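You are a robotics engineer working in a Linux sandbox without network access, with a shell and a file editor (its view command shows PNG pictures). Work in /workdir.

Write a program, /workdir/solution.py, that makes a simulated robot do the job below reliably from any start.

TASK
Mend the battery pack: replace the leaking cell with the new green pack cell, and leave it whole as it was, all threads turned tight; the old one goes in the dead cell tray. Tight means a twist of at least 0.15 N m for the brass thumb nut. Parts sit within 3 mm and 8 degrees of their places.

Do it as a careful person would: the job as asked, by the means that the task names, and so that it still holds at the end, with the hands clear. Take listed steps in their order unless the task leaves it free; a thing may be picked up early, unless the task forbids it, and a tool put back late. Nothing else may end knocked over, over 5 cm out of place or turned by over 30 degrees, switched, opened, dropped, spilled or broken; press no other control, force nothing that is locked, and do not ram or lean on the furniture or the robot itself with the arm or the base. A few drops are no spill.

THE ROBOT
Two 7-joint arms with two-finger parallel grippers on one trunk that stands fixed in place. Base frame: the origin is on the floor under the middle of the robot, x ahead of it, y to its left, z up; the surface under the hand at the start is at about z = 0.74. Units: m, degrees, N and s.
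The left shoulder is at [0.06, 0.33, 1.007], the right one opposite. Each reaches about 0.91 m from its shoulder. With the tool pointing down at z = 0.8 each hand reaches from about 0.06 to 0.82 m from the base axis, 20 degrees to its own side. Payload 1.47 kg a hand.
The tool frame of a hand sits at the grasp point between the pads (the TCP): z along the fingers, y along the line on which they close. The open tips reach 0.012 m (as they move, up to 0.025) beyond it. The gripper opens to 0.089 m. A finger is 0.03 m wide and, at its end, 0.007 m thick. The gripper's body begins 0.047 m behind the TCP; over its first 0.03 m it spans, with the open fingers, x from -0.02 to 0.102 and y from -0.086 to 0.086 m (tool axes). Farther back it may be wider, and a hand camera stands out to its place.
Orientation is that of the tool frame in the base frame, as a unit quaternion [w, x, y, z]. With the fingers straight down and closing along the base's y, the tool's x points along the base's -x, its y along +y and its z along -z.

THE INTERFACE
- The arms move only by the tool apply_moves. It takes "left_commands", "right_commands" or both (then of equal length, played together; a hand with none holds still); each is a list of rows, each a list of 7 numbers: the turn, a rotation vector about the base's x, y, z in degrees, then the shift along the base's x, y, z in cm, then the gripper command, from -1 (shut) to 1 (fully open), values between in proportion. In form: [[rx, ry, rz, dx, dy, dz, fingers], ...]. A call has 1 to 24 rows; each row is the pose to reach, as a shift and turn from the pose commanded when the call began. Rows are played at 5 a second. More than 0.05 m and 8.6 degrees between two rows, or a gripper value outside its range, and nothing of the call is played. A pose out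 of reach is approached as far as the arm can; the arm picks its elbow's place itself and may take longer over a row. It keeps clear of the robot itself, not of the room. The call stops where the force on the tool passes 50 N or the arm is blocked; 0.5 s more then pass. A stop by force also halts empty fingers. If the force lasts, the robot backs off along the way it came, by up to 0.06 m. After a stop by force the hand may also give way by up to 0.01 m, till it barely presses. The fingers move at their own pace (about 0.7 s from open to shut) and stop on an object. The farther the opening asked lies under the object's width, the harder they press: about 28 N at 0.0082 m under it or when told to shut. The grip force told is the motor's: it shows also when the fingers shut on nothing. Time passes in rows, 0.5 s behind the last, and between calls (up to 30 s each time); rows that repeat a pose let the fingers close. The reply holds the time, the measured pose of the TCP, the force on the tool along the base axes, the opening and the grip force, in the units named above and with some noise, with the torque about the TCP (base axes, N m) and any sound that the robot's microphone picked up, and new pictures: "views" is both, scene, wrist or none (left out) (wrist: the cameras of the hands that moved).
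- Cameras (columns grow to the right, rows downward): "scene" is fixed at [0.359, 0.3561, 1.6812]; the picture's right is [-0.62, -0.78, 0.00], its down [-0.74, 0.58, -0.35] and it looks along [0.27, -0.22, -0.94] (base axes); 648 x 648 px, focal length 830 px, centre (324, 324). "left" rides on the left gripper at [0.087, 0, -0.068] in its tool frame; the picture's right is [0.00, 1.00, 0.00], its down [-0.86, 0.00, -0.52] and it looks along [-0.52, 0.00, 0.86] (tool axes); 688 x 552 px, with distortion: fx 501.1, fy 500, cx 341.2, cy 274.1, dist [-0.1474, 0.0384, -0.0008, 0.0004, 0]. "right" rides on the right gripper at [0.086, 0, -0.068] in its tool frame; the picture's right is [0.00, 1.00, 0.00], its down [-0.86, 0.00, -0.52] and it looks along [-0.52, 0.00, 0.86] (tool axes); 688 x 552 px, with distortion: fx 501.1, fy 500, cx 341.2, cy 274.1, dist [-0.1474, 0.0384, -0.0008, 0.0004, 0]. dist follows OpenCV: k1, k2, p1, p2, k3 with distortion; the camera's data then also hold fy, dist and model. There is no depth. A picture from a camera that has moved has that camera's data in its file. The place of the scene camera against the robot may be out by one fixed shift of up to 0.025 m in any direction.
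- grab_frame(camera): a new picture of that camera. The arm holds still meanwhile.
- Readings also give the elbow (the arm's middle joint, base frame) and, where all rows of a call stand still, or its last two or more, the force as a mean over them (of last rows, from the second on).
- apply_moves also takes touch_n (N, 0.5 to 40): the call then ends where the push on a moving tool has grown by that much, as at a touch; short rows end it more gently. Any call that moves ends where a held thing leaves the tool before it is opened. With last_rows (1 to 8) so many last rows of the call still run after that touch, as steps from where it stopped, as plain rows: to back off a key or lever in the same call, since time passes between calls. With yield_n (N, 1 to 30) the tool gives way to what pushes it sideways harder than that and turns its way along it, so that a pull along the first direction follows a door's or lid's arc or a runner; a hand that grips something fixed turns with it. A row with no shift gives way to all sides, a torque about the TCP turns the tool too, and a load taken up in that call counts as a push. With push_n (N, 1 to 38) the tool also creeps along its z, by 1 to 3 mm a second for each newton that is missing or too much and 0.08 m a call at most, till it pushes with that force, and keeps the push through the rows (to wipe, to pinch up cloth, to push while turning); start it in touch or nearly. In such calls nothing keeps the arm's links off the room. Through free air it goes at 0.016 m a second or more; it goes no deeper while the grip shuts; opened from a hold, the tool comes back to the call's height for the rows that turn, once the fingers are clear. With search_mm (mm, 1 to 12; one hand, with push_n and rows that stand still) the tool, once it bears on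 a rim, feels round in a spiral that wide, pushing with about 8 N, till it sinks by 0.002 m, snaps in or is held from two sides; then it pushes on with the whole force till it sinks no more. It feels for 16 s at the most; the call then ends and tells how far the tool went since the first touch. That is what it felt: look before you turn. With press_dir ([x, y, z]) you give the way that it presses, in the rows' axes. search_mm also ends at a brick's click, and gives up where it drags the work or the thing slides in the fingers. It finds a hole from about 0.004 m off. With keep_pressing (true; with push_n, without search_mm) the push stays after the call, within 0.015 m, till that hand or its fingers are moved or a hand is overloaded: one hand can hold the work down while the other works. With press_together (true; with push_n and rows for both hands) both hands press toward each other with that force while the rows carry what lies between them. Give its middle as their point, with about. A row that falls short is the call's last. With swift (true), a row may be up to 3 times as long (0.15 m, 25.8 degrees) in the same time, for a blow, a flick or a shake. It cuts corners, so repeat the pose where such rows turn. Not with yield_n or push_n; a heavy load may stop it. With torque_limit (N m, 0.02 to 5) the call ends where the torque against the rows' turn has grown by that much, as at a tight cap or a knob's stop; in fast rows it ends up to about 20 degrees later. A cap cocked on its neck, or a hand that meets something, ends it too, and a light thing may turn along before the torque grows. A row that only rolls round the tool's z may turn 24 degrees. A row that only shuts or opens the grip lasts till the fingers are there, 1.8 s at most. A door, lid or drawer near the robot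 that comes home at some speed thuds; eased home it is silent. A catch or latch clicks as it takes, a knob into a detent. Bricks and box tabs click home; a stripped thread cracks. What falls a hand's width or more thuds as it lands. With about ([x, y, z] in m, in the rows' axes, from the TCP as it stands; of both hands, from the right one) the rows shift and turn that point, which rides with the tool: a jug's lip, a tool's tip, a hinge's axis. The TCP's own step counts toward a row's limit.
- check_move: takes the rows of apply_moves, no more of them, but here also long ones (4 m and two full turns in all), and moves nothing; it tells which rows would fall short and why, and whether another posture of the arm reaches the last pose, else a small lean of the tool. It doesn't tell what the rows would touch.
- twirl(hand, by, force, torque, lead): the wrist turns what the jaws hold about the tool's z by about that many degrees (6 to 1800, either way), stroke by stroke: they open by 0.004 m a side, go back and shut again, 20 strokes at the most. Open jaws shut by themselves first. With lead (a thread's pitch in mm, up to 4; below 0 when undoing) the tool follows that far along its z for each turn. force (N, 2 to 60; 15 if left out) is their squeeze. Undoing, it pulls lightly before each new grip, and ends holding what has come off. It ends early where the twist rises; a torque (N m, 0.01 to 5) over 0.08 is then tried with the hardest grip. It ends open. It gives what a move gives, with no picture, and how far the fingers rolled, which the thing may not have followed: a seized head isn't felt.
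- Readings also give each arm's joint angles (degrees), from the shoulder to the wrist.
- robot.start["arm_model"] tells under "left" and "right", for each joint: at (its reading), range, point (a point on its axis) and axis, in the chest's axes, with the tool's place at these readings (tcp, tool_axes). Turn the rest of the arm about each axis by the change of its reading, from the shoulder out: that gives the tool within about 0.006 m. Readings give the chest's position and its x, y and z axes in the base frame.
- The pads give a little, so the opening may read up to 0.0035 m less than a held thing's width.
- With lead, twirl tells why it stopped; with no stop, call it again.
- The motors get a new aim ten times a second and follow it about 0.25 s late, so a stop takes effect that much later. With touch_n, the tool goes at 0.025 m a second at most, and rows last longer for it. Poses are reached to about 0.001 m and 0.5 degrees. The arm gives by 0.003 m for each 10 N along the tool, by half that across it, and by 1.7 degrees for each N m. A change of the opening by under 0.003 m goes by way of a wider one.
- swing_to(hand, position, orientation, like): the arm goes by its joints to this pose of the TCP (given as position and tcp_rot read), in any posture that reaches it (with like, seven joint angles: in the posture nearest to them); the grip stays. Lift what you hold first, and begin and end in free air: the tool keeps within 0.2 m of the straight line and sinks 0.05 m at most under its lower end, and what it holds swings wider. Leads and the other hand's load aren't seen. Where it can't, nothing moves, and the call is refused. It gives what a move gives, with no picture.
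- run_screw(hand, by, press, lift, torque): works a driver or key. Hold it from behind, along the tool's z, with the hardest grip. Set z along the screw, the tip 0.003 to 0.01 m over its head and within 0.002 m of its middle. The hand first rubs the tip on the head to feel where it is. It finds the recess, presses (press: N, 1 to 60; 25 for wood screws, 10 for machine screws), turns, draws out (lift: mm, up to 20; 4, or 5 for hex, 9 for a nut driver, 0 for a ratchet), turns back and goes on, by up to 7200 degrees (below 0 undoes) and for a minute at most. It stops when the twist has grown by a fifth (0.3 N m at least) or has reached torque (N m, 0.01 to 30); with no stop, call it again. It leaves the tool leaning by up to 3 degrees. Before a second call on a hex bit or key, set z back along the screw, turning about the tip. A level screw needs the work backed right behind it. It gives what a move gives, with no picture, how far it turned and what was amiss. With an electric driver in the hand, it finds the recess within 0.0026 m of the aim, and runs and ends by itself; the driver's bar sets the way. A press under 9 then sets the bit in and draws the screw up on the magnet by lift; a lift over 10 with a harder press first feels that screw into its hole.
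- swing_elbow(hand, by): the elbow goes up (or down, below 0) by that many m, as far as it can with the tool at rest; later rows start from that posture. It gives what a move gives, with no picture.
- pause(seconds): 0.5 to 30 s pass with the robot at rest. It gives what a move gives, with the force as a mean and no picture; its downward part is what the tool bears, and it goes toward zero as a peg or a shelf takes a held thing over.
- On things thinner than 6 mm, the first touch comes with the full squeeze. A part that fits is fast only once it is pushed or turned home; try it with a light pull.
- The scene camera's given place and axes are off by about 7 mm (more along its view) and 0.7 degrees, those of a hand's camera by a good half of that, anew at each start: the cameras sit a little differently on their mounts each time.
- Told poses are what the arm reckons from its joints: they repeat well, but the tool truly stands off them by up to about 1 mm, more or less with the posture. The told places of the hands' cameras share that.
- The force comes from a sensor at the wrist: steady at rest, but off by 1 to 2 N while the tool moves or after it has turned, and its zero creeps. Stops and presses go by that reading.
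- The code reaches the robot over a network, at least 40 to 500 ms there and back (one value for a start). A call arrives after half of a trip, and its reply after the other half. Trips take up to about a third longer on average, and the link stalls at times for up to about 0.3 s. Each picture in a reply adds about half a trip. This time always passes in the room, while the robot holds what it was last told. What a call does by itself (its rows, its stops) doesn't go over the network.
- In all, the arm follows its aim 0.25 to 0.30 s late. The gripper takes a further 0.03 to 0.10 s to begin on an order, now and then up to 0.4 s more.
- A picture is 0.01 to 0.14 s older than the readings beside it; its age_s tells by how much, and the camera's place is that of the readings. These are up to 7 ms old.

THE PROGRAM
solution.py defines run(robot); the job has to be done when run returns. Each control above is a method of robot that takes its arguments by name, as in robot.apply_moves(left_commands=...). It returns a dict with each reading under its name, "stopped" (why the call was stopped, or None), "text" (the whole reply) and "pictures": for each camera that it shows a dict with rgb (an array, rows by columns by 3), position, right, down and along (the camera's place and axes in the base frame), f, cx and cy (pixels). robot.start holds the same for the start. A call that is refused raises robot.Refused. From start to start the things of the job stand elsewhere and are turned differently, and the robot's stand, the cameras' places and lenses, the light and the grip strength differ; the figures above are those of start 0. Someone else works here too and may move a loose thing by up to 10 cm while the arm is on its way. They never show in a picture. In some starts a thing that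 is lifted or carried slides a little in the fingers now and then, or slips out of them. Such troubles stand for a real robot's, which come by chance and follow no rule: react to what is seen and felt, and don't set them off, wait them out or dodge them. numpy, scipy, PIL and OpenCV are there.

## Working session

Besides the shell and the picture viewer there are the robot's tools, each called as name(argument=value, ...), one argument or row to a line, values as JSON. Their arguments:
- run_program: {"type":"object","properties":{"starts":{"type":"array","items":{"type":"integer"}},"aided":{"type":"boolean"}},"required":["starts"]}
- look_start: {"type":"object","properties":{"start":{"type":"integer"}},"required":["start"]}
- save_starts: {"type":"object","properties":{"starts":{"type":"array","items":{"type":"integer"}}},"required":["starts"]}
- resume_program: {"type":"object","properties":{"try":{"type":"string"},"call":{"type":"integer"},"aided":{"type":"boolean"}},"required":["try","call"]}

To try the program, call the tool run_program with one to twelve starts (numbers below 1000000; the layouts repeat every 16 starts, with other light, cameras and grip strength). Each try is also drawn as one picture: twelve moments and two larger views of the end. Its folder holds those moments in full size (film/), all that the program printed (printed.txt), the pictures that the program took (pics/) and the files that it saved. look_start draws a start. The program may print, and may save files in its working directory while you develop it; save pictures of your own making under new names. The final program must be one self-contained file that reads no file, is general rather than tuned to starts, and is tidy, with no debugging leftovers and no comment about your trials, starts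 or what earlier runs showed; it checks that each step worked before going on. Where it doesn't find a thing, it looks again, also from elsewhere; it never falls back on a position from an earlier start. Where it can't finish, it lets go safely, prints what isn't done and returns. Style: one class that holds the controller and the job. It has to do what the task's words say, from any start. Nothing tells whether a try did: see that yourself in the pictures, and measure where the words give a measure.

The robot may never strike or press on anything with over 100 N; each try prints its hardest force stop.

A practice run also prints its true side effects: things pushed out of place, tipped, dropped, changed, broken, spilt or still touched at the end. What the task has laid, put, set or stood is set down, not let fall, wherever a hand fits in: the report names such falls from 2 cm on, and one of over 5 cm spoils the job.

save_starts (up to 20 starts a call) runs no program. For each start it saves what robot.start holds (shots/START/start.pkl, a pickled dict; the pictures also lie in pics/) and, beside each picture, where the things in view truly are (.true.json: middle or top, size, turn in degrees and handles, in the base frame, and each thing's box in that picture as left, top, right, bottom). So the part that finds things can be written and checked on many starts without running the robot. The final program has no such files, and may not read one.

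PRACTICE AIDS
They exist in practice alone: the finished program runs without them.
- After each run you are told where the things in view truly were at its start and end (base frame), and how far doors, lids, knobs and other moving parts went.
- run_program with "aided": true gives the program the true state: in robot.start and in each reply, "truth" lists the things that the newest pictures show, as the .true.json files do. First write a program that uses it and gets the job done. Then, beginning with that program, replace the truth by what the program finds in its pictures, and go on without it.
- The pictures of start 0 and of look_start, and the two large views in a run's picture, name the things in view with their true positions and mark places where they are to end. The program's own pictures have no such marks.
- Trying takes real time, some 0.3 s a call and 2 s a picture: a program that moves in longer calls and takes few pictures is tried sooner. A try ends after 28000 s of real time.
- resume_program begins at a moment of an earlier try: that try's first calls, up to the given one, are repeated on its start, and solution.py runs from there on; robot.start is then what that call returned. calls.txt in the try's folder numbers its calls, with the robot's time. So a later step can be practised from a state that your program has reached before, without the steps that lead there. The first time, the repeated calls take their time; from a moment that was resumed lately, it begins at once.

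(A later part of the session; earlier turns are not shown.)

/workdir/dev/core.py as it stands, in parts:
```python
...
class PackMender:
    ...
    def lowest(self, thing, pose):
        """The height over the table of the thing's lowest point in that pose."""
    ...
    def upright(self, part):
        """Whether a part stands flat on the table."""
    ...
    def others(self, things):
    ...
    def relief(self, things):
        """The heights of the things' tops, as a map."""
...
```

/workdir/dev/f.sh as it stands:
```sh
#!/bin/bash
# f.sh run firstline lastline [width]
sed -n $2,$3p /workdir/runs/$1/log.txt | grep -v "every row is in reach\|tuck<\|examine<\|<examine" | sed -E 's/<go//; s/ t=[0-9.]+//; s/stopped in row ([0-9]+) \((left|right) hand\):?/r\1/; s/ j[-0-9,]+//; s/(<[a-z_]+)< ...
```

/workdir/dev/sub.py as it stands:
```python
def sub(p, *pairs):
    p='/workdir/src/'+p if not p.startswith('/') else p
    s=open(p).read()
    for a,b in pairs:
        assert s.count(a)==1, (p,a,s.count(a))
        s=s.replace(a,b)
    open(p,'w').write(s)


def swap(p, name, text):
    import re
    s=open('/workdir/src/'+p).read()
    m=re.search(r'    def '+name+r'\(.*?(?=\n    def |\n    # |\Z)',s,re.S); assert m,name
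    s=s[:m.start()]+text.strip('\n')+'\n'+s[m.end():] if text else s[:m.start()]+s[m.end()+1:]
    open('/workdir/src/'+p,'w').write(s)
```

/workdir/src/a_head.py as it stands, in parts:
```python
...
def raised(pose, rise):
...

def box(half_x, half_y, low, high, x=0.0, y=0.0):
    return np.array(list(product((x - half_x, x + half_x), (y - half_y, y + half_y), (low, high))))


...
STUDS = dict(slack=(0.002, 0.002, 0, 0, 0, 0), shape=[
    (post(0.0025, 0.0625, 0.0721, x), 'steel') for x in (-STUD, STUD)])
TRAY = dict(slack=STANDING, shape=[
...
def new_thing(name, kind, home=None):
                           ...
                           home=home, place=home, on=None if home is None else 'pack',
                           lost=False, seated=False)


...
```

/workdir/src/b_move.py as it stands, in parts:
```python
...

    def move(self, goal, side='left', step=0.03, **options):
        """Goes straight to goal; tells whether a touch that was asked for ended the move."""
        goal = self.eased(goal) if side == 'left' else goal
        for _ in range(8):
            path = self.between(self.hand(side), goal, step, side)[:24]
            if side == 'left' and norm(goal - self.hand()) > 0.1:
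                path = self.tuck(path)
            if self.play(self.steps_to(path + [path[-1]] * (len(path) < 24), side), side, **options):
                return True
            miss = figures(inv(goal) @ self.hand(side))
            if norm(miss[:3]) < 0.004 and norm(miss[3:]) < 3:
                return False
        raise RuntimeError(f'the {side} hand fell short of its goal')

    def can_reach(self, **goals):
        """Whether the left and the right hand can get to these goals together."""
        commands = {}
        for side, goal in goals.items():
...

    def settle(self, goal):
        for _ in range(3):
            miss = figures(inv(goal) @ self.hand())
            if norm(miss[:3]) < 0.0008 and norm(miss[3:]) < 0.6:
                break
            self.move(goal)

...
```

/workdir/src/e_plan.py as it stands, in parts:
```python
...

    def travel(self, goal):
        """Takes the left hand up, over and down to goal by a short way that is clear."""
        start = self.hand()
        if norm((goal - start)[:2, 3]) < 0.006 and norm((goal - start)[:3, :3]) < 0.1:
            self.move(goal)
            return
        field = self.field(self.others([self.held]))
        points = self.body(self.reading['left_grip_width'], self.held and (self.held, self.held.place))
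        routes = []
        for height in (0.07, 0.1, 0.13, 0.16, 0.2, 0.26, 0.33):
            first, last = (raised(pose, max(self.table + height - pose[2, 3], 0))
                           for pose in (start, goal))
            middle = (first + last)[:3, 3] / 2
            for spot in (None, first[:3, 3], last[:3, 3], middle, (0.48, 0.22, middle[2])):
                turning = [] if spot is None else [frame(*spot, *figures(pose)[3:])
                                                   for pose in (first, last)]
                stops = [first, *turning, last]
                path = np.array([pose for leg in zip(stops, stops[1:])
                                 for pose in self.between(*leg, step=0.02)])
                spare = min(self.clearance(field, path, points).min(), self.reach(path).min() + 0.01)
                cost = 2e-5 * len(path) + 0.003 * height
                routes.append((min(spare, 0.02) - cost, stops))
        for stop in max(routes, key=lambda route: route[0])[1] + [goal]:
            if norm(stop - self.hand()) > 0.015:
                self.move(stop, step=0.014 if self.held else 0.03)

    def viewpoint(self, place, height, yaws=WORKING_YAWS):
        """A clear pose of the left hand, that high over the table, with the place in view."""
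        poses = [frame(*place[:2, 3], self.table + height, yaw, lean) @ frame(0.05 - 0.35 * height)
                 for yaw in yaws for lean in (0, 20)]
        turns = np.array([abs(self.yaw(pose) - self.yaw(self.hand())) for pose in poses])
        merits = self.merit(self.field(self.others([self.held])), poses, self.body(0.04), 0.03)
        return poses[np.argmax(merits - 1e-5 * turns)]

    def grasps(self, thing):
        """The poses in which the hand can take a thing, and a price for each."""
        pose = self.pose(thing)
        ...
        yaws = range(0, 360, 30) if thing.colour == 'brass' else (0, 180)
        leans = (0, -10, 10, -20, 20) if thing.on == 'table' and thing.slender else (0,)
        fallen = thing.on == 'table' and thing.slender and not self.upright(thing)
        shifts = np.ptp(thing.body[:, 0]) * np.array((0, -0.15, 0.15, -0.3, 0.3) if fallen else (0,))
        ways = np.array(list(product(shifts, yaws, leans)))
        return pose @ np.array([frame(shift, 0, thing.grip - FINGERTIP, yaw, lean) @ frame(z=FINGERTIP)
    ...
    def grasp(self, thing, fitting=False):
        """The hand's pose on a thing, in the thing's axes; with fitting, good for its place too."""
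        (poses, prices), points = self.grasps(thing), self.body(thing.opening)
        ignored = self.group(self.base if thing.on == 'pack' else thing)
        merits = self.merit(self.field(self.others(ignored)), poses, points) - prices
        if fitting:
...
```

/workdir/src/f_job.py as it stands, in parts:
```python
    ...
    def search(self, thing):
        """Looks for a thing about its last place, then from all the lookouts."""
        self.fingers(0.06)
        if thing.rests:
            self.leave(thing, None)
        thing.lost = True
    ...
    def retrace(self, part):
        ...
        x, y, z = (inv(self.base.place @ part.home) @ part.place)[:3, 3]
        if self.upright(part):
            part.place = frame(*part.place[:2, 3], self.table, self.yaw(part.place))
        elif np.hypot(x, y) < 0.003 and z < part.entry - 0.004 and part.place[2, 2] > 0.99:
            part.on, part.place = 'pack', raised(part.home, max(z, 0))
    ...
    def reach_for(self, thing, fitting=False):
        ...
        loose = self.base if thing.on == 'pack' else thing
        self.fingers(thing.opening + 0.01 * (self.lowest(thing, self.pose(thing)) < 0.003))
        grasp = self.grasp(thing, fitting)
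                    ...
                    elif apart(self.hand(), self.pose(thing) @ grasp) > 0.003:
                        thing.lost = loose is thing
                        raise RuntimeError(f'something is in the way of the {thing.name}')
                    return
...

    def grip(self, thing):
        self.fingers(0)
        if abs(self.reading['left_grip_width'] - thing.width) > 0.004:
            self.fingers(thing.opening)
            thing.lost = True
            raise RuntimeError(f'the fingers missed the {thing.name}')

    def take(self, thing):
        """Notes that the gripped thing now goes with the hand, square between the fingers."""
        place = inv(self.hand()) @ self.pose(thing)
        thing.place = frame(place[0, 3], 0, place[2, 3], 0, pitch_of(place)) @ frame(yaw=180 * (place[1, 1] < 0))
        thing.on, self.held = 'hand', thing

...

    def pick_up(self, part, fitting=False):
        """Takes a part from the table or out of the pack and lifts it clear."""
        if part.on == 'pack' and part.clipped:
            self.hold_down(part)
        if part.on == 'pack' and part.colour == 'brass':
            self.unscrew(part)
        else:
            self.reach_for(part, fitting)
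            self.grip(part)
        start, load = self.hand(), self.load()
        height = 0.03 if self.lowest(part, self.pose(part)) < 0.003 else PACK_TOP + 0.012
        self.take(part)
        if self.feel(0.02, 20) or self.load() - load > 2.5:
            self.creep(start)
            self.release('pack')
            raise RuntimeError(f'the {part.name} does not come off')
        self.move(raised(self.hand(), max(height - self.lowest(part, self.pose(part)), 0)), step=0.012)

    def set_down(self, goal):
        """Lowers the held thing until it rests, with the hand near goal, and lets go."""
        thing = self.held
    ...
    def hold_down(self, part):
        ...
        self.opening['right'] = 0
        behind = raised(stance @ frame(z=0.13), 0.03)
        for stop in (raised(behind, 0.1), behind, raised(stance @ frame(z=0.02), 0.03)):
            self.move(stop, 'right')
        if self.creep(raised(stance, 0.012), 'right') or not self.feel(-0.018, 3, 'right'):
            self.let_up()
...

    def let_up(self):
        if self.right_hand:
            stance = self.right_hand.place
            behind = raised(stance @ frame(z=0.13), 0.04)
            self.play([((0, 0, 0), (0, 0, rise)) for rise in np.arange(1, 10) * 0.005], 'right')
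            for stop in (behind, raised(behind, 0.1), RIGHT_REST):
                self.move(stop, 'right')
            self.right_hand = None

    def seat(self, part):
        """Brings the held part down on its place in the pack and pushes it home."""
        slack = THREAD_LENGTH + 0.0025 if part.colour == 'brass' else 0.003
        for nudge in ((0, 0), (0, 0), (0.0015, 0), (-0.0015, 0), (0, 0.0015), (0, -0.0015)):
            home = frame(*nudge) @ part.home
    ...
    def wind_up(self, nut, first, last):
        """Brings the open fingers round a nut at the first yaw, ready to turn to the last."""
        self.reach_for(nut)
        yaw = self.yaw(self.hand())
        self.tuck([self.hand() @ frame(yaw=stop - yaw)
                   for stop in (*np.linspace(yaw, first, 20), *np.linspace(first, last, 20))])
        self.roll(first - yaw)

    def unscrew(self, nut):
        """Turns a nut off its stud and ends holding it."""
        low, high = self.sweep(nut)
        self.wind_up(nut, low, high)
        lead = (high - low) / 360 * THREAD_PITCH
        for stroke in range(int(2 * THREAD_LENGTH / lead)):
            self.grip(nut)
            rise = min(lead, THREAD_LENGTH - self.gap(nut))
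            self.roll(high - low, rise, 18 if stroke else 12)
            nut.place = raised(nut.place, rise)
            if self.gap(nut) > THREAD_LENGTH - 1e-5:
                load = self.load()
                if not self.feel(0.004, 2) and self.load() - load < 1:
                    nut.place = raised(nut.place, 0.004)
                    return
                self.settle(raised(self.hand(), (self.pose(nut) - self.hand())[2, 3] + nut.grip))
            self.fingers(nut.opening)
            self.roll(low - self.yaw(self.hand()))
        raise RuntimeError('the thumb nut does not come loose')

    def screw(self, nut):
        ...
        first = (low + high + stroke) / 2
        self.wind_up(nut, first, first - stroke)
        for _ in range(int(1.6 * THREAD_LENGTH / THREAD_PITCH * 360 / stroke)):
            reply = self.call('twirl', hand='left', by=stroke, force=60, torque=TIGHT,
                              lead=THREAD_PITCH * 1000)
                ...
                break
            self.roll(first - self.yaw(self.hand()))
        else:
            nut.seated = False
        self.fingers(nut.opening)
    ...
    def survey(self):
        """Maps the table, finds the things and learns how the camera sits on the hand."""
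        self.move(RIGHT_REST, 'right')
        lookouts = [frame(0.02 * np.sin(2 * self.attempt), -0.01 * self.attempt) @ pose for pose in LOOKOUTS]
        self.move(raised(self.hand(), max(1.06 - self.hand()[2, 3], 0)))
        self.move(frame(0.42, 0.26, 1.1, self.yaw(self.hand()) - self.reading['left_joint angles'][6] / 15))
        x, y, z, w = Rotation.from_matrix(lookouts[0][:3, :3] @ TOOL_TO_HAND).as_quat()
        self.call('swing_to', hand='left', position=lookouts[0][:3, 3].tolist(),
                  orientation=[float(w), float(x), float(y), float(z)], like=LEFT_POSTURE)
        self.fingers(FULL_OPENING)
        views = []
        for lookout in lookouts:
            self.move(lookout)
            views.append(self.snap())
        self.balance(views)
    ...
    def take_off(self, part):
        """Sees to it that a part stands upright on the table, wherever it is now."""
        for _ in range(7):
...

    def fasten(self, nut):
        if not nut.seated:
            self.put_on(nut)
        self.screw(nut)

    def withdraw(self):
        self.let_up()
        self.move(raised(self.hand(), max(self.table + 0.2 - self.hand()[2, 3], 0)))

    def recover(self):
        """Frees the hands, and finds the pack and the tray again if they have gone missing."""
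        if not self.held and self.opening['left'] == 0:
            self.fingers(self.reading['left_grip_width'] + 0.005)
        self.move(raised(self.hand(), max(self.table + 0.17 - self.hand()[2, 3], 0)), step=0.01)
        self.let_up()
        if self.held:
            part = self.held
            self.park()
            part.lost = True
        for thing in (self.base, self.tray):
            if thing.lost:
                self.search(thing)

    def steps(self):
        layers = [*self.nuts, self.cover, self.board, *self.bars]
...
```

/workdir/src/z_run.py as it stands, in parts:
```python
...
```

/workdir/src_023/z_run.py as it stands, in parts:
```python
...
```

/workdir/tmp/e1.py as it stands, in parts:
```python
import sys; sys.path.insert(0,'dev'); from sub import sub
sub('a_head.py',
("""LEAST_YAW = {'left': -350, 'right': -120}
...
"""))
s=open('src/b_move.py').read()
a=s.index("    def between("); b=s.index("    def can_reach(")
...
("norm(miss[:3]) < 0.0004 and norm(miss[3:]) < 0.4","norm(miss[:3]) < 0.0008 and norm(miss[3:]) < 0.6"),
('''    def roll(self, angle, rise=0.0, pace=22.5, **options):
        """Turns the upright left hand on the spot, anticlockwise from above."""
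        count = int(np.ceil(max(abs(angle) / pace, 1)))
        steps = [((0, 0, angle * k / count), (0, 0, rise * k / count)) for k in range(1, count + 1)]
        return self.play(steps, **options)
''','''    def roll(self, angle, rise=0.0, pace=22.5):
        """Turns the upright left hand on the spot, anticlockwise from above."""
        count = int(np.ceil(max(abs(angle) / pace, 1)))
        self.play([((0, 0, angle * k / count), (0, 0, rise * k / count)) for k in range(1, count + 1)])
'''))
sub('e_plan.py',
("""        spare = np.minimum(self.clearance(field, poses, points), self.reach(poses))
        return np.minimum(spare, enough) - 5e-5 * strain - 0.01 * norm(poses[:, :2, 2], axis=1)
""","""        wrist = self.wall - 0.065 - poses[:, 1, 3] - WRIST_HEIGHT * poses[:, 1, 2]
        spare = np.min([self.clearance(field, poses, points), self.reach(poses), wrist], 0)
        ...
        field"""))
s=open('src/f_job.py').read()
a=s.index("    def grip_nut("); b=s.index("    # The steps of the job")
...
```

```bash
cd /workdir && grep -n "== STEP\|TROUBLE\|INJECT" runs/024_start2/log.txt | sed -n '18,60p' | cut -c1-150; n=$(grep -n "unscrew" runs/024_start2/log.txt | awk -F: '$1>700 {print $1; exit}'); dev/f.sh 024_start2 $((n-12)) $((n+28)) 170
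```

```text
621:== STEP 12 fit the clamp bar call 457 t=806.3
633:TROUBLE something is in the way of the clamp bar
659:TROUBLE something is in the way of the clamp bar
685:TROUBLE something is in the way of the clamp bar
712:TROUBLE something is in the way of the clamp bar
740:TROUBLE something is in the way of the clamp bar
792:== STEP 13 fit the board call 593 t=1042.7
805:TROUBLE the board is not where it was
854:== STEP 14 fit the cover call 640 t=1118.0
893:== STEP 15 tighten the thumb nut call 670 t=1169.4
912:INJECT thumb nut [0.3403 0.2626 0.8433 | -29.9 0.1 0.3]
915:TROUBLE the thumb nut slipped out of the fingers
960:INJECT thumb nut [0.4794 0.2936 0.8114 | -165.2 0.2 -0.0]
963:TROUBLE the thumb nut slipped out of the fingers
1072:TROUBLE the pack is not where it was
1081:TROUBLE in recover stopped in row 2 (left hand): the force on the tool passed its limit at 64 N (the readings are from after the stop); the comma
1089:TROUBLE in recover stopped in row 2 (left hand): the force on the tool passed its limit at 69 N (the readings are from after the stop); the comma
1097:TROUBLE in recover stopped in row 5 (left hand): the force on the tool passed its limit at 50 N (the readings are from after the stop); the comma
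1105:TROUBLE in recover stopped in row 2 (left hand): the force on the tool passed its limit at 68 N (the readings are from after the stop); the comma
1271:== STEP 16 tighten the thumb nut call 952 t=1753.6
1292:TROUBLE the thumb nut does not come off
1367:TROUBLE the fingers missed the thumb nut
1489:== STEP 17 tighten the thumb nut call 1130 t=2187.7
1532:== STEP 18 push the pack back call 1159 t=2237.6
1554:== STEP 19 draw the hands back call 1176 t=2262.1
725 move<recover [6] l[0.4771 0.2928 0.9106 | -165.2 0.8 -0.0] F[0.0, 0.0, 0.0] T0.0 w0.004 sw26
726 fingers<search [2] l[0.4773 0.2928 0.9108 | -165.2 0.8 -0.0] F[-0.1, -0.2, -0.1] T0.01 w0.0595 sw26
   locate thumb nut v[113, 114, 115] [0.4794 0.2933 0.8172 | 168.9 -0.2 0.8] 40 ['0.84/1.00/59'] [([0.478, 0.293, 0.814], -106.0, 0), ([0.37, 0.14, 0.747], -106.0, 0)]
736 fingers<reach_for [2] l[0.4747 0.3132 0.9414 | -75.0 -0.2 -0.0] F[0.0, -0.1, 0.5] T-0.04 w0.0356 sw29 cpu9.4
   chose [0.4800 0.2931 0.8357 | -45.2 0.0 0.0] [0.015  0.0149 0.0149 0.0149]
738 move<travel [6] l[0.4799 0.2932 0.9002 | -45.2 0.1 -0.3] F[0.1, -0.3, 0.8] T-0.07 w0.0356 sw35
739 VIEW 116 look<reach_for
   fit pack(table) v[116] [0.4660 0.2308 0.7407 | -102.7 0.0 0.0] sup 0.72 seen 0.87 d [-0.0002 0.0003 0.0000 | 0.3 0.0 0.0]
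740 move<creep [14, 2.5] l[0.4803 0.2931 0.8358 | -44.8 0.0 0.0] F[0.1, -0.1, -0.3] T0.0 w0.0356 sw33
741 VIEW 117 look<reach_for
   fit pack(table) v[117] [0.4662 0.2308 0.7407 | -102.6 0.0 0.0] sup 0.70 seen 0.56 d [-0.0000 0.0003 0.0000 | 0.1 0.0 0.0]
743 roll<wind_up [12] l[0.4801 0.2931 0.8366 | 59.7 0.1 0.2] F[0.4, 0.1, 0.1] T0.02 w0.0356 sw6
744 fingers<grip [2] l[0.4796 0.2936 0.8363 | 59.9 0.1 0.3] F[-0.8, 0.6, -0.2] T0.0 w0.0237 sw6
745 roll<unscrew [23] l[0.4793 0.2927 0.8362 | -30.5 -0.1 0.1] F[-1.0, -0.9, -0.2] T-0.2 w0.0241 sw52
746 load<unscrew pause[0.5] l[0.4794 0.2927 0.8362 | -30.3 0.0 0.0] F[-2.9, -1.8, 0.6] T-0.24 w0.0241 sw52
747 feel<unscrew [4, 2] l[0.4794 0.2925 0.8362 | -30.1 -0.1 0.1] F[-0.9, -0.9, 0.1] T-0.11 w0.0241 sw52 STOP r3 
748 fingers<unscrew [2] l[0.4800 0.2930 0.8360 | -30.1 -0.1 0.1] F[0.0, 0.2, 0.3] T0.0 w0.036 sw52
749 roll<unscrew [12] l[0.4799 0.2925 0.8361 | 59.9 0.1 0.5] F[0.6, 0.1, -0.1] T0.02 w0.036 sw7
750 fingers<grip [2] l[0.4804 0.2925 0.8366 | 60.0 0.1 0.5] F[1.3, -0.8, 0.7] T0.01 w0.0241 sw7
751 roll<unscrew [15] l[0.4782 0.2912 0.8359 | -30.1 -0.0 -0.1] F[-4.4, -3.1, 1.7] T-0.22 w0.0241 sw52
752 load<unscrew pause[0.5] l[0.4782 0.2912 0.8359 | -30.1 -0.0 -0.1] F[-4.5, -3.1, 1.7] T-0.24 w0.0241 sw52
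753 feel<unscrew [4, 2] l[0.4782 0.2914 0.8359 | -30.1 -0.1 0.0] F[-2.3, -2.3, 0.6] T-0.19 w0.0241 sw52 STOP r2 
754 fingers<unscrew [2] l[0.4799 0.2931 0.8358 | -30.0 -0.1 0.0] F[0.0, 0.2, 0.2] T0.01 w0.036 sw52
755 roll<unscrew [12] l[0.4799 0.2925 0.8361 | 59.7 -0.3 0.2] F[0.1, 0.3, 0.1] T0.03 w0.036 sw6
756 fingers<grip [2] l[0.4809 0.2930 0.8369 | 59.8 -0.3 -0.0] F[2.4, -1.4, 0.8] T0.02 w0.0241 sw6
757 roll<unscrew [15] l[0.4783 0.2908 0.8352 | -30.3 -0.1 -0.2] F[-4.1, -3.9, -0.1] T-0.3 w0.0237 sw51
758 load<unscrew pause[0.5] l[0.4783 0.2909 0.8352 | -30.3 -0.1 -0.1] F[-4.5, -4.2, -0.1] T-0.3 w0.0237 sw51
759 feel<unscrew [4, 2] l[0.4782 0.2913 0.8351 | -30.3 -0.0 -0.1] F[-2.6, -2.7, 0.1] T-0.16 w0.0237 sw51 STOP r3 
760 fingers<unscrew [2] l[0.4799 0.2932 0.8351 | -29.7 -0.3 0.3] F[0.0, -0.1, 0.1] T0.0 w0.036 sw51
761 roll<unscrew [13] l[0.4800 0.2923 0.8358 | 59.5 -0.1 0.2] F[1.3, -0.4, 0.2] T0.04 w0.0364 sw6
```

```bash
cd /workdir && dev/f.sh 024_start2 1020 1074 150 | grep -v "fingers<"; echo; grep -h "feel<unscrew" runs/024_start*/log.txt runs/023_start*/log.txt | sed -E 's/.*(F\[.*) w0.* j[-0-9,]+/\1/' | awk '{print $NF}' | sort | uniq -c | sort -rn | head -5; grep -h "roll<unscrew" runs/024_start*/log.txt | grep "w0.02" | sed -E 's/.* T([-0-9.]+) .*/\1/' | sort -n | uniq -c
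```

```text
776 load<unscrew pause[0.5] l[0.4802 0.2930 0.8367 | -30.5 -0.3 0.3] F[1.0, 0.5, -0.2] T-0.01 w0.0237 sw49
777 feel<unscrew [4, 2] l[0.4804 0.2927 0.8405 | -30.5 -0.3 0.3] F[0.2, -0.1, -0.5] T0.0 w0.0237 sw49
778 load<unscrew pause[0.5] l[0.4805 0.2928 0.8405 | -30.5 -0.3 0.3] F[0.3, 0.0, -0.5] T0.0 w0.0237 sw49
779 load<pick_up pause[0.5] l[0.4805 0.2928 0.8405 | -30.5 -0.3 0.3] F[0.1, 0.0, -0.5] T0.01 w0.0237 sw49
780 feel<pick_up [17, 20] l[0.4799 0.2929 0.8601 | -30.5 -0.3 0.3] F[0.2, 0.1, -0.6] T0.0 w0.0237 sw49
781 load<pick_up pause[0.5] l[0.4798 0.2930 0.8599 | -30.5 -0.3 0.3] F[-0.2, 0.1, -0.5] T0.0 w0.0237 sw49
782 move<pick_up [2] l[0.4797 0.2930 0.8640 | -30.5 -0.3 0.3] F[0.0, 0.2, -0.3] T-0.01 w0.0237 sw49
783 VIEW 118 park<take_off
   gauge thumb nut v118 [-0.0007 0.0004 -0.0293 | 180.0 -0.0 0.0] d[-0.   0.4 -0.5] sup 0.56 score 16/16
   chose [0.3414 0.2403 0.7700 | -30.0 -0.0 -0.0] [0.0362 0.0362 0.0362 0.0357]
786 move<travel [12] l[0.3426 0.2405 0.8712 | -30.0 0.3 0.2] F[0.0, 0.0, -0.3] T0.0 w0.0237 sw44
787 move<travel [6] l[0.3409 0.2405 0.8052 | -30.1 0.1 -0.1] F[0.1, 0.0, -0.2] T0.0 w0.0237 sw37
788 VIEW 119 set_down<park
   gauge thumb nut v119 [-0.0000 0.0006 -0.0294 | 180.0 0.4 0.0] d[ 0.6  0.2 -0.1] sup 0.58 score 17/17
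789 move<creep [6, 2.5] l[0.3402 0.2397 0.7836 | -29.5 0.1 -0.1] F[0.0, 0.2, -0.5] T0.0 w0.0237 sw34
790 feel<set_down [22, 2.5] l[0.3411 0.2401 0.7700 | -29.5 0.1 -0.1] F[0.3, -0.1, -0.5] T0.01 w0.0237 sw31 STOP r13
792 move<set_down [4] l[0.3412 0.2399 0.8100 | -29.5 0.5 0.2] F[0.2, -0.3, 0.0] T0.0 w0.0356 sw38
   chose [0.3410 0.2410 0.7687 | 120.0 0.0 0.0] [0.0243 0.0222 0.0204 0.02  ]
795 move<travel [24] l[0.3408 0.2410 0.8284 | 167.4 0.1 -0.0] F[0.3, 0.0, -0.4] T0.1 w0.0464 sw15
797 move<travel [8] l[0.3414 0.2410 0.8333 | 120.0 0.1 0.1] F[-0.2, -0.2, 0.0] T0.08 w0.0464 sw19
798 VIEW 120 look<reach_for
   fit thumb nut(table) v[120] [0.3397 0.2417 0.7407 | 150.0 0.0 0.0] sup 0.92 seen 1.00 d [0.0015 0.0000 0.0000 | -0.0 0.0 0.0]
799 move<settle [2] l[0.3395 0.2420 0.8338 | 120.0 0.1 0.1] F[0.0, 0.1, -0.5] T0.07 w0.0464 sw19
800 move<creep [15, 2.5] l[0.3393 0.2413 0.7695 | 120.0 0.1 0.1] F[0.0, -0.1, -0.3] T0.01 w0.0464 sw8
801 VIEW 121 look<reach_for
   fit thumb nut(table) v[121] [0.3394 0.2417 0.7407 | 150.2 0.0 0.0] sup 0.62 seen 1.00 d [0.0003 0.0002 0.0000 | 0.2 0.0 0.0]
802 move<settle [2] l[0.3402 0.2417 0.7684 | 120.0 0.1 0.1] F[0.1, -0.1, 0.1] T0.0 w0.0464 sw8
803 move<settle [2] l[0.3387 0.2420 0.7684 | 120.5 -0.4 -0.5] F[0.1, -0.1, 0.1] T0.0 w0.0464 sw8
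804 move<settle [2] l[0.3396 0.2416 0.7687 | 120.0 0.1 0.1] F[0.1, 0.1, -0.2] T0.0 w0.0464 sw8
806 load<pick_up pause[0.5] l[0.3397 0.2416 0.7687 | 120.0 0.1 0.1] F[0.0, 0.1, -0.1] T0.0 w0.0241 sw8
807 feel<pick_up [17, 20] l[0.3399 0.2417 0.7890 | 120.0 0.1 0.1] F[-0.1, -0.1, -0.5] T0.0 w0.0241 sw13
808 load<pick_up pause[0.5] l[0.3397 0.2417 0.7888 | 120.0 0.1 0.1] F[0.0, -0.1, -0.5] T0.0 w0.0241 sw13
809 move<pick_up [2] l[0.3401 0.2417 0.7988 | 120.0 0.1 0.1] F[0.0, 0.1, -0.2] T-0.01 w0.0241 sw15
810 move<travel [7] l[0.3397 0.2417 0.8708 | 120.1 0.1 0.1] F[-0.2, 0.1, -0.6] T-0.01 w0.0241 sw24
814 move<travel [12] l[0.4808 0.2931 0.8703 | -165.1 0.3 -0.2] F[0.2, -0.2, -0.4] T0.02 w0.0241 sw44
815 VIEW 122 aim<seat
   gauge thumb nut v122 [0.0010 0.0001 -0.0279 | -0.0 -1.0 -0.0] d[0.7 0.1 0.1] sup 0.52 score 13/11
   fit pack(table) v[122] [0.4613 0.2329 0.7407 | -107.1 0.0 0.0] sup 0.07 seen 0.59 d [-0.0010 -0.0053 0.0000 | -4.6 0.0 0.0]
   fit pack(table) v[122] [0.5239 0.2876 0.7407 | 79.6 0.0 0.0] sup 0.06 seen 0.71 d [-0.0680 0.0439 0.0000 | -177.8 0.0 0.0]
   fit pack(table) v[122] [0.5281 0.2908 0.7407 | 174.4 0.0 0.0] sup 0.12 seen 0.61 d [-0.0720 0.0473 0.0000 | -83.0 0.0 0.0]
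   fit pack(table) v[122] [0.5230 0.2910 0.7407 | -94.1 0.0 0.0] sup 0.04 seen 0.79 d [-0.0711 0.0423 0.0000 | 8.5 0.0 0.0]
   fit pack(table) v[122] [0.5194 0.2915 0.7407 | -3.6 0.0 0.0] sup 0.45 seen 0.66 d [-0.0708 0.0387 0.0000 | 99.0 0.0 0.0]
TROUBLE the pack is not where it was
816 move<recover [6] l[0.4805 0.2930 0.9115 | -164.7 0.0 -0.2] F[-0.1, 0.2, -0.6] T0.02 w0.0241 sw45
817 VIEW 123 park<recover

     33 hand):
     29 T0.0
     12 T-0.01
      3 T0.01
      1 T-0.02
      1 -0.3
      1 -0.22
      1 -0.2
      1 -0.09
      5 -0.08
      4 -0.07
      5 -0.06
      4 -0.05
     14 -0.04
     18 -0.03
     17 -0.02
     17 -0.01
     33 0.0
     29 0.01
     20 0.02
     25 0.03
     15 0.04
     12 0.05
      4 0.06
      4 0.07
      3 0.08
```

```bash
cd /workdir && dev/f.sh 024_start2 1004 1021 150; grep -h "feel<unscrew" runs/024_start*/log.txt | sed -E 's/ t=[0-9.]+//; s/<pick_up.*\[4, 2\]//; s/ j[-0-9,]+//' | cut -c1-130 | head -40
```

```text
760 fingers<unscrew [2] l[0.4799 0.2932 0.8351 | -29.7 -0.3 0.3] F[0.0, -0.1, 0.1] T0.0 w0.036 sw51
761 roll<unscrew [13] l[0.4800 0.2923 0.8358 | 59.5 -0.1 0.2] F[1.3, -0.4, 0.2] T0.04 w0.0364 sw6
762 fingers<grip [2] l[0.4813 0.2921 0.8363 | 59.5 -0.2 -0.1] F[2.5, -2.3, 1.0] T0.03 w0.0241 sw6
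763 roll<unscrew [15] l[0.4809 0.2937 0.8361 | -29.8 -0.1 0.5] F[3.0, 0.5, 1.5] T-0.01 w0.0241 sw51
764 load<unscrew pause[0.5] l[0.4809 0.2937 0.8361 | -29.9 -0.1 0.5] F[2.5, 0.5, 1.9] T-0.01 w0.0241 sw51
765 feel<unscrew [4, 2] l[0.4807 0.2937 0.8361 | -29.5 -0.2 0.6] F[3.3, 0.2, -0.1] T0.0 w0.0241 sw51 STOP r2 
766 fingers<unscrew [2] l[0.4801 0.2936 0.8358 | -30.1 0.1 0.2] F[0.0, 0.1, 0.1] T0.0 w0.036 sw50
767 roll<unscrew [12] l[0.4798 0.2931 0.8360 | 59.6 -0.2 0.3] F[0.1, 0.0, 0.2] T0.03 w0.036 sw6
768 fingers<grip [2] l[0.4795 0.2928 0.8360 | 59.7 -0.2 0.3] F[-0.3, 0.0, -0.1] T0.02 w0.0237 sw6
769 roll<unscrew [15] l[0.4787 0.2920 0.8355 | -29.9 0.1 0.1] F[-3.7, 0.8, 1.0] T0.0 w0.0237 sw50
770 load<unscrew pause[0.5] l[0.4787 0.2920 0.8355 | -29.9 -0.1 0.3] F[-4.0, 0.2, 1.4] T0.0 w0.0237 sw50
771 feel<unscrew [4, 2] l[0.4790 0.2919 0.8359 | -29.8 0.1 0.1] F[-2.6, -0.6, 0.1] T-0.01 w0.0237 sw50 STOP r4 
772 fingers<unscrew [2] l[0.4797 0.2932 0.8364 | -29.9 -0.2 0.4] F[-0.1, 0.0, 0.1] T0.0 w0.0356 sw50
773 roll<unscrew [13] l[0.4796 0.2933 0.8369 | 59.7 -0.4 0.2] F[0.3, -0.2, -0.4] T0.03 w0.0356 sw5
774 fingers<grip [2] l[0.4800 0.2932 0.8371 | 59.9 -0.2 0.3] F[-0.5, -0.1, 2.7] T0.02 w0.0237 sw5
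775 roll<unscrew [15] l[0.4802 0.2931 0.8367 | -30.3 -0.4 0.3] F[1.1, -0.2, 0.0] T-0.01 w0.0237 sw49
776 load<unscrew pause[0.5] l[0.4802 0.2930 0.8367 | -30.5 -0.3 0.3] F[1.0, 0.5, -0.2] T-0.01 w0.0237 sw49
777 feel<unscrew [4, 2] l[0.4804 0.2927 0.8405 | -30.5 -0.3 0.3] F[0.2, -0.1, -0.5] T0.0 w0.0237 sw49
91 feel<unscrew l[0.5614 0.2577 0.8392 | -29.9 -0.1 0.3] F[-0.3, 0.1, -0.2] T-0.01 w0.0236 sw59
84 feel<unscrew l[0.5859 0.2500 0.8394 | -30.0 0.0 0.1] F[-0.1, 0.1, -0.1] T-0.01 w0.0237 sw58
92 feel<unscrew l[0.5861 0.2509 0.8397 | -29.9 0.1 0.2] F[-0.5, 0.1, 0.1] T0.0 w0.0237 sw58
156 feel<unscrew l[0.5204 0.1405 0.8396 | -30.3 0.2 -0.2] F[-0.1, -0.2, -0.3] T0.0 w0.0237 sw63
164 feel<unscrew l[0.5201 0.1403 0.8396 | -30.1 0.3 0.2] F[-0.3, 0.1, -0.5] T0.0 w0.0237 sw63
85 feel<unscrew l[0.6485 0.2719 0.8396 | -30.0 -0.4 -0.0] F[0.1, -0.1, -0.7] T-0.01 w0.0236 sw58
93 feel<unscrew l[0.6489 0.2716 0.8394 | -29.9 -0.4 -0.0] F[0.0, 0.2, -0.5] T0.0 w0.0231 sw58
154 feel<unscrew l[0.6120 0.1480 0.8398 | -30.0 -0.1 -0.3] F[0.1, 0.0, -0.4] T0.0 w0.0236 sw54
89 feel<unscrew l[0.5715 0.1437 0.8403 | -29.7 -0.1 0.1] F[-0.1, 0.0, -0.7] T-0.01 w0.0236 sw62
151 feel<unscrew l[0.5423 0.0198 0.8407 | -30.1 -0.4 0.1] F[0.1, 0.1, -0.4] T-0.01 w0.0236 sw54
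159 feel<unscrew l[0.5420 0.0195 0.8397 | -30.0 -0.4 -0.0] F[0.0, 0.0, -0.7] T-0.01 w0.0236 sw55
168 feel<unscrew l[0.5422 0.0196 0.8401 | -30.0 -0.5 0.3] F[-0.1, -0.2, -0.3] T-0.01 w0.0236 sw55
176 feel<unscrew l[0.5425 0.0194 0.8401 | -30.0 -0.7 0.1] F[-0.3, 0.0, -0.5] T-0.01 w0.0236 sw55
90 feel<unscrew l[0.5228 0.1111 0.8397 | -29.8 -0.1 0.0] F[0.2, 0.4, -0.6] T0.0 w0.0235 sw61
98 feel<unscrew l[0.5228 0.1114 0.8389 | -30.3 -0.2 0.1] F[0.1, -0.1, -0.3] T0.0 w0.0235 sw61
161 feel<unscrew l[0.4741 -0.0085 0.8365 | -29.9 -0.1 -0.4] F[-0.1, -0.6, 0.5] T0.0 w0.0235 sw60 STOP stopped in row 3 (left hand)
170 feel<unscrew l[0.4740 -0.0088 0.8369 | -30.3 0.2 -0.3] F[0.4, -0.3, -0.5] T0.0 w0.0235 sw60
178 feel<unscrew l[0.4741 -0.0085 0.8365 | -30.0 0.2 -0.2] F[-0.1, -0.6, -0.4] T0.0 w0.0235 sw61 STOP stopped in row 4 (left hand)
185 feel<unscrew l[0.4740 -0.0081 0.8399 | -30.1 -0.1 -0.2] F[-0.1, -0.3, -0.3] T0.0 w0.0235 sw61
124 feel<unscrew l[0.4664 0.2462 0.8393 | -29.8 0.4 0.5] F[0.2, 0.2, -0.5] T0.0 w0.0236 sw77
132 feel<unscrew l[0.4662 0.2465 0.8403 | -30.1 0.5 0.4] F[0.1, 0.2, -0.5] T0.0 w0.0236 sw77
88 feel<unscrew l[0.5570 0.1267 0.8394 | -30.3 -0.3 0.3] F[0.0, -0.2, -0.8] T0.01 w0.0236 sw59
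151 feel<unscrew l[0.4759 0.0288 0.8403 | -30.0 -0.1 0.1] F[0.3, 0.1, -0.4] T0.0 w0.0236 sw57
92 feel<unscrew l[0.4723 0.3015 0.8401 | -30.3 -0.0 -0.1] F[-0.2, 0.1, -0.3] T0.0 w0.0237 sw72
155 feel<unscrew l[0.4507 0.1760 0.8402 | -30.1 -0.0 0.4] F[-0.1, -0.2, -0.3] T0.0 w0.0237 sw60
747 feel<unscrew l[0.4794 0.2925 0.8362 | -30.1 -0.1 0.1] F[-0.9, -0.9, 0.1] T-0.11 w0.0241 sw52 STOP stopped in row 3 (left hand)
753 feel<unscrew l[0.4782 0.2914 0.8359 | -30.1 -0.1 0.0] F[-2.3, -2.3, 0.6] T-0.19 w0.0241 sw52 STOP stopped in row 2 (left hand)
759 feel<unscrew l[0.4782 0.2913 0.8351 | -30.3 -0.0 -0.1] F[-2.6, -2.7, 0.1] T-0.16 w0.0237 sw51 STOP stopped in row 3 (left hand
765 feel<unscrew l[0.4807 0.2937 0.8361 | -29.5 -0.2 0.6] F[3.3, 0.2, -0.1] T0.0 w0.0241 sw51 STOP stopped in row 2 (left hand): 
771 feel<unscrew l[0.4790 0.2919 0.8359 | -29.8 0.1 0.1] F[-2.6, -0.6, 0.1] T-0.01 w0.0237 sw50 STOP stopped in row 4 (left hand):
777 feel<unscrew l[0.4804 0.2927 0.8405 | -30.5 -0.3 0.3] F[0.2, -0.1, -0.5] T0.0 w0.0237 sw49
89 feel<unscrew l[0.4393 0.3753 0.8397 | -29.9 0.1 0.1] F[-0.1, 0.4, -0.4] T-0.01 w0.0235 sw72
151 feel<unscrew l[0.4383 0.2458 0.8394 | -30.1 -0.1 0.1] F[-0.3, -0.3, 0.1] T0.0 w0.0235 sw52
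92 feel<unscrew l[0.5158 0.2154 0.8406 | -29.8 0.1 0.2] F[0.1, 0.1, -0.7] T0.0 w0.0231 sw60
154 feel<unscrew l[0.5589 0.0945 0.8396 | -30.0 0.1 -0.0] F[-0.1, 0.1, -0.5] T0.0 w0.0228 sw57
89 feel<unscrew l[0.5073 0.1871 0.8396 | -30.3 0.1 0.2] F[-0.1, 0.2, -0.5] T0.0 w0.0236 sw64
154 feel<unscrew l[0.4660 0.0668 0.8396 | -30.1 -0.3 0.2] F[0.0, -0.1, 0.2] T-0.01 w0.0236 sw62
88 feel<unscrew l[0.6035 0.2352 0.8392 | -30.3 -0.3 0.1] F[0.0, 0.1, -0.4] T0.0 w0.0237 sw58
169 feel<unscrew l[0.6662 0.1235 0.8397 | -30.2 0.2 -0.4] F[0.0, -0.2, -0.5] T-0.02 w0.0237 sw45
```

```bash
cd /workdir && rm -rf src_024 && cp -r src src_024 && cat > tmp/ed.py <<'E'
import sys; sys.path.insert(0,'dev')
from sub import sub, swap
sub('a_head.py',
("""    (post(0.0025, 0.0625, 0.0721, x), 'steel') for x in (-STUD, STUD)])""",
 """    (np.vstack([post(0.0025, 0.06, 0.0703, x), post(0.0012, 0.0703, 0.0721, x)]), 'steel')
    for x in (-STUD, STUD)])"""),
("""def box(half_x""", """def alike(first, second, distance, angle):
    miss = figures(inv(first) @ second)
    return norm(miss[:3]) < distance and norm(miss[3:]) < angle


def box(half_x"""),
("lost=False, seated=False)", "lost=False, seated=False, snags=[])"),
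)
swap('b_move.py','tuck','''
    def tuck(self, path, spread=36):
        """Swings the left elbow so that the arm stays off the wall, and little more, on a path.

        Gives as much of the path as that swing serves for.
        """
        for most in (16, np.inf, np.inf):
            poses = np.array([self.hand(), *path])
            swings, radii = self.elbows(poses)
            wrists = poses[:, 1, 3] + WRIST_HEIGHT * poses[:, 1, 2]
            spare = swings - np.interp(self.wall - wrists, (0.11, 0.19), (48, 20))
            count = max(np.sum(np.maximum.accumulate(spare) - np.minimum.accumulate(spare) < spread), 2)
            path, least = path[:count - 1], spare[:count].min()
            now, wanted = np.radians([swings[0], min(swings[0] + 6 - least, 75)])
            if now < 0 or 0 < least < most or abs(wanted - now) < 0.05:
                break
            self.call('swing_elbow', hand='left', by=float(radii[0] * (np.cos(wanted) - np.cos(now))))
        return path

    def unfold(self):
        """Takes the left hand to the first lookout with the arm in its working posture."""
        self.move(raised(self.hand(), max(1.06 - self.hand()[2, 3], 0)))
        self.move(frame(0.42, 0.26, 1.1, self.yaw(self.hand()) - self.reading['left_joint angles'][6] / 15))
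        x, y, z, w = Rotation.from_matrix(LOOKOUTS[0][:3, :3] @ TOOL_TO_HAND).as_quat()
        self.call('swing_to', hand='left', position=LOOKOUTS[0][:3, 3].tolist(),
                  orientation=[float(w), float(x), float(y), float(z)], like=LEFT_POSTURE)
''')
swap('b_move.py','move','''
    def move(self, goal, side='left', step=0.03, **options):
        """Goes straight to goal; tells whether a touch that was asked for ended the move."""
        goal = self.eased(goal) if side == 'left' else goal
        for _ in range(8):
            start = self.hand(side)
            path = self.between(start, goal, step, side)[:24]
            if side == 'left' and not alike(start, goal, 0.015, 4):
                path = self.tuck(path)
            if self.play(self.steps_to(path + [path[-1]] * (len(path) < 24), side), side, **options):
                return True
            if alike(goal, self.hand(side), 0.004, 3):
                return False
            if alike(start, self.hand(side), 0.001, 1):
                break
        raise RuntimeError(f'the {side} hand fell short of its goal')
''')
swap('b_move.py','settle','''
    def settle(self, goal):
        for _ in range(3):
            if not alike(goal, self.hand(), 0.0008, 0.6):
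                self.move(goal)
''')
swap('b_move.py','roll','''
    def roll(self, angle, rise=0.0, pace=22.5, **options):
        """Turns the upright left hand on the spot, anticlockwise from above."""
        count = int(np.ceil(max(abs(angle) / pace, 1)))
        self.play([((0, 0, angle * k / count), (0, 0, rise * k / count)) for k in range(1, count + 1)],
                  **options)

    def rewind(self, first, last):
        """Turns the upright left hand to the first yaw, with the elbow ready for a turn to the last."""
        yaw = self.yaw(self.hand())
        self.tuck([self.hand() @ frame(yaw=stop - yaw)
                   for stop in (*np.linspace(yaw, first, 20), *np.linspace(first, last, 20))], np.inf)
        self.roll(first - yaw)
''')
swap('e_plan.py','travel','''
    def travel(self, goal):
        """Takes the left hand up, over and down to goal by a short way that is clear."""
        if alike(self.hand(), frame(*goal[:2, 3], self.hand()[2, 3], *figures(goal)[3:]), 0.006, 4):
            self.move(goal)
            return
        if self.elbows([self.hand()])[0, 0] < 1:
            self.unfold()
        field = self.field(self.others([self.held]))
        points = self.body(self.reading['left_grip_width'], self.held and (self.held, self.held.place))
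        # Lower down, the hand could meet a thing that has been moved since it was seen.
        safe = goal[2, 3] - placed(goal, points)[:, 2].min() + PACK_TOP + 0.008
        routes = []
        for height in (0.07, 0.1, 0.13, 0.16, 0.2, 0.26, 0.33):
            first, last = (raised(pose, max(self.table + height - pose[2, 3], 0))
                           for pose in (self.hand(), goal))
            middle = (first + last)[:3, 3] / 2
            for spot in (None, first[:3, 3], last[:3, 3], middle, (0.48, 0.22, middle[2])):
                turning = [] if spot is None else [frame(*spot, *figures(pose)[3:])
                                                   for pose in (first, last)]
                stops = [first, *turning, last]
                path = np.array([pose for leg in zip(stops, stops[1:])
                                 for pose in self.between(*leg, step=0.02)])
                spare = min(self.clearance(field, path, points).min(), self.reach(path).min() + 0.01)
                cost = 2e-5 * len(path) + 0.003 * height + 0.002 * (height < safe)
                routes.append((min(spare, 0.02) - cost, stops))
        stops = max(routes, key=lambda route: route[0])[1]
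        low = np.clip(self.table + safe - goal[2, 3], 0, (stops[-1] - goal)[2, 3])
        for stop in (*stops, raised(goal, low)):
            if not alike(stop, self.hand(), 0.012, 1):
                self.move(stop, step=0.014 if self.held else 0.03)
        if low and self.move(goal, step=0.005, touch_n=8):
            self.base.lost = True
            self.ground &= self.relief([self.held] if self.held else []) == 0
            raise RuntimeError('something is in the way of the hand')
''')
sub('e_plan.py',
("""    def grasps(self, thing):
        \"\"\"The poses in which the hand can take a thing, and a price for each.\"\"\"""",
"""    def span(self, thing):
        \"\"\"How wide the fingers open to take a thing; on the table there is more room.\"\"\"
        return thing.opening + 0.004 * (self.lowest(thing, self.pose(thing)) < 0.003)

    def grasps(self, thing, fitting):
        \"\"\"The poses in which the hand can take a thing, and a price for each.\"\"\""""),
("""        leans = (0, -10, 10, -20, 20) if thing.on == 'table' and thing.slender else (0,)
        fallen = thing.on == 'table' and thing.slender and not self.upright(thing)
        shifts = np.ptp(thing.body[:, 0]) * np.array((0, -0.15, 0.15, -0.3, 0.3) if fallen else (0,))
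""","""        free = thing.on == 'table' and thing.slender
        leans = (0, -10, 10, -20, 20) if free else (0,)
        shares = (0, -0.15, 0.15, -0.3, 0.3) if free and not fitting else (0,)
        shifts = np.ptp(thing.body[:, 0]) * np.array(shares)
"""),
("self.grasps(thing), self.body(thing.opening)", "self.grasps(thing, fitting), self.body(self.span(thing))"),
("merits = self.merit(self.field(self.others(ignored)), poses, points) - prices", "merits = self.merit(self.field(self.others(ignored) + thing.snags), poses, points) - prices"),
)
sub('f_job.py',
("""        self.fingers(0.06)
        if thing.rests:
            self.leave""","""        if not self.held:
            self.fingers(0.06)
        if thing.rests:
            self.leave"""),
("self.fingers(thing.opening + 0.01 * (self.lowest(thing, self.pose(thing)) < 0.003))","self.fingers(self.span(thing))"),
("""                        thing.lost = loose is thing
                        raise""","""                        if loose is thing:
                            thing.lost = True
                            thing.snags.append(obstacle(hand_solids(self.span(thing))[:2], self.hand()))
                        raise"""),
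("thing.on, self.held = 'hand', thing","thing.on, thing.snags, self.held = 'hand', [], thing"),
("""            if self.upright(part):
                return
            self.pick_up(part)""","""            if self.upright(part) and not part.snags:
                return
            self.pick_up(part)"""),
('"""Sees to it that a part stands upright on the table, wherever it is now."""','"""Sees to it that a part stands upright and free on the table, wherever it is now."""'),
("""        self.move(RIGHT_REST, 'right')
        lookouts = [frame(0.02 * np.sin(2 * self.attempt), -0.01 * self.attempt) @ pose for pose in LOOKOUTS]
        self.move(raised(self.hand(), max(1.06 - self.hand()[2, 3], 0)))
        self.move(frame(0.42, 0.26, 1.1, self.yaw(self.hand()) - self.reading['left_joint angles'][6] / 15))
        x, y, z, w = Rotation.from_matrix(lookouts[0][:3, :3] @ TOOL_TO_HAND).as_quat()
        self.call('swing_to', hand='left', position=lookouts[0][:3, 3].tolist(),
                  orientation=[float(w), float(x), float(y), float(z)], like=LEFT_POSTURE)
        self.fingers(FULL_OPENING)
        views = []
        for lookout in lookouts:
            self.move(lookout)
""","""        self.move(RIGHT_REST, 'right')
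        self.unfold()
        self.fingers(FULL_OPENING)
        views = []
        for lookout in LOOKOUTS:
            self.move(frame(0.02 * np.sin(2 * self.attempt), -0.01 * self.attempt) @ lookout)
"""),
("""        behind = raised(stance @ frame(z=0.13), 0.03)
        for stop in (raised(behind, 0.1), behind, raised(stance @ frame(z=0.02), 0.03)):
            self.move(stop, 'right')
""","""        self.tuck([self.hand()])
        for back, rise in ((0.13, 0.05), (0.02, 0.03)):
            self.move(raised(stance @ frame(z=back), rise), 'right')
"""),
("""        self.wind_up(nut, first, first - stroke)
        for _ in range(int(1.6 * THREAD_LENGTH / THREAD_PITCH * 360 / stroke)):
""","""        self.reach_for(nut)
        for _ in range(int(1.6 * THREAD_LENGTH / THREAD_PITCH * 360 / stroke)):
            self.rewind(first, first - 1.3 * stroke)
"""),
("""                break
            self.roll(first - self.yaw(self.hand()))
""","""                break
"""),
)
swap('f_job.py','grip','''
    def grip(self, thing):
        """Shuts the fingers on a thing; gives the load that the empty hand bore."""
        load = self.load()
        self.fingers(0)
        if abs(self.reading['left_grip_width'] - thing.width) > 0.004:
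            self.fingers(thing.opening)
            thing.lost = True
            raise RuntimeError(f'the fingers missed the {thing.name}')
        return load
''')
swap('f_job.py','pick_up','''
    def pick_up(self, part, fitting=False):
        """Takes a part from the table or out of the pack and lifts it clear."""
        source = part.on
        if source == 'pack' and part.clipped:
            self.hold_down(part)
        if source == 'pack' and part.colour == 'brass':
            load = self.unscrew(part)
        else:
            self.reach_for(part, fitting)
            load = self.grip(part)
        start = self.hand()
        height = 0.03 if self.lowest(part, self.pose(part)) < 0.003 else PACK_TOP + 0.012
        self.take(part)
        if self.feel(0.02, 20) or self.load() - load > 3:
            self.creep(start)
            self.release(source)
            raise RuntimeError(f'the {part.name} does not come off')
        self.move(raised(self.hand(), max(height - self.lowest(part, self.pose(part)), 0)), step=0.012)
''')
swap('f_job.py','let_up','''
    def let_up(self):
        """Takes the right hand out of the pack and back to its rest."""
        if self.right_hand:
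            stance = self.right_hand.place
            self.tuck([self.hand()])
            if apart(self.hand('right'), stance) < 0.025:
                self.play([((0, 0, 0), (0, 0, rise)) for rise in np.arange(1, 10) * 0.005], 'right')
            if apart(self.hand('right'), stance) < 0.12:
                self.move(raised(stance @ frame(z=0.13), 0.05), 'right')
            self.move(RIGHT_REST, 'right')
            self.right_hand = None
''')
swap('f_job.py','wind_up','''
    def comes_off(self, nut, load):
        """Pulls lightly on a gripped nut that is at the end of its thread; tells whether it follows."""
        if self.gap(nut) < THREAD_LENGTH - 1e-4:
            return False
        start = self.hand()
        if self.feel(0.004, 3.5 + max(load - self.load(), 0)) or self.load() - load > 1.8:
            self.settle(start)
            return False
        nut.place = raised(nut.place, 0.004)
        return True
''')
swap('f_job.py','unscrew','''
    def unscrew(self, nut):
        """Turns a nut off its stud and ends holding it; gives the load that the empty hand bore."""
        low, high = self.sweep(nut)
        lead = (high - low) / 360 * THREAD_PITCH
        self.reach_for(nut)
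        for stroke in range(int(2 * THREAD_LENGTH / lead)):
            self.rewind(low, high)
            load = self.grip(nut)
            if self.comes_off(nut, load):
                return load
            # A nut that binds at the end of its thread must not take the pack along.
            rise = np.clip(THREAD_LENGTH - self.gap(nut), 0, lead)
            self.roll(high - low, rise, 18 if stroke else 12, torque_limit=0.15 if rise < lead else 1)
            nut.place = raised(nut.place, rise)
            if self.comes_off(nut, load):
                return load
            self.fingers(nut.opening)
        raise RuntimeError('the thumb nut does not come loose')
''')
swap('f_job.py','fasten','''
    def fasten(self, nut):
        if nut.lost:
            self.retrace(nut)
            nut.seated = nut.on == 'pack'
        if not nut.seated:
            self.put_on(nut)
        self.screw(nut)
''')
swap('f_job.py','recover','''
    def recover(self):
        """Frees the hands, and finds the pack and the tray again if they have gone missing."""
        if not self.held and self.opening['left'] == 0:
            self.fingers(self.reading['left_grip_width'] + 0.005)
        self.move(raised(self.hand(), max(self.table + 0.17 - self.hand()[2, 3], 0)), step=0.01)
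        self.let_up()
        for thing in (self.base, self.tray):
            if thing.lost:
                self.search(thing)
        if self.held:
            part = self.held
            self.park()
            part.lost = True
''')
E
python tmp/ed.py && python build.py all && git diff --no-index --stat src_024 src | tail -1
```

```text
1700 linesbash: git: command not found
```

```bash
cd /workdir && sed -i 's/^DROPS, SHARE, CHANCE, SEED = .*/DROPS, SHARE, CHANCE, SEED = 4, 0.7, 0.3, 0/' dev/devclass.py && python build.py all && python -m pyflakes dev/core.py 2>/dev/null
```

```text
1700 lines
```

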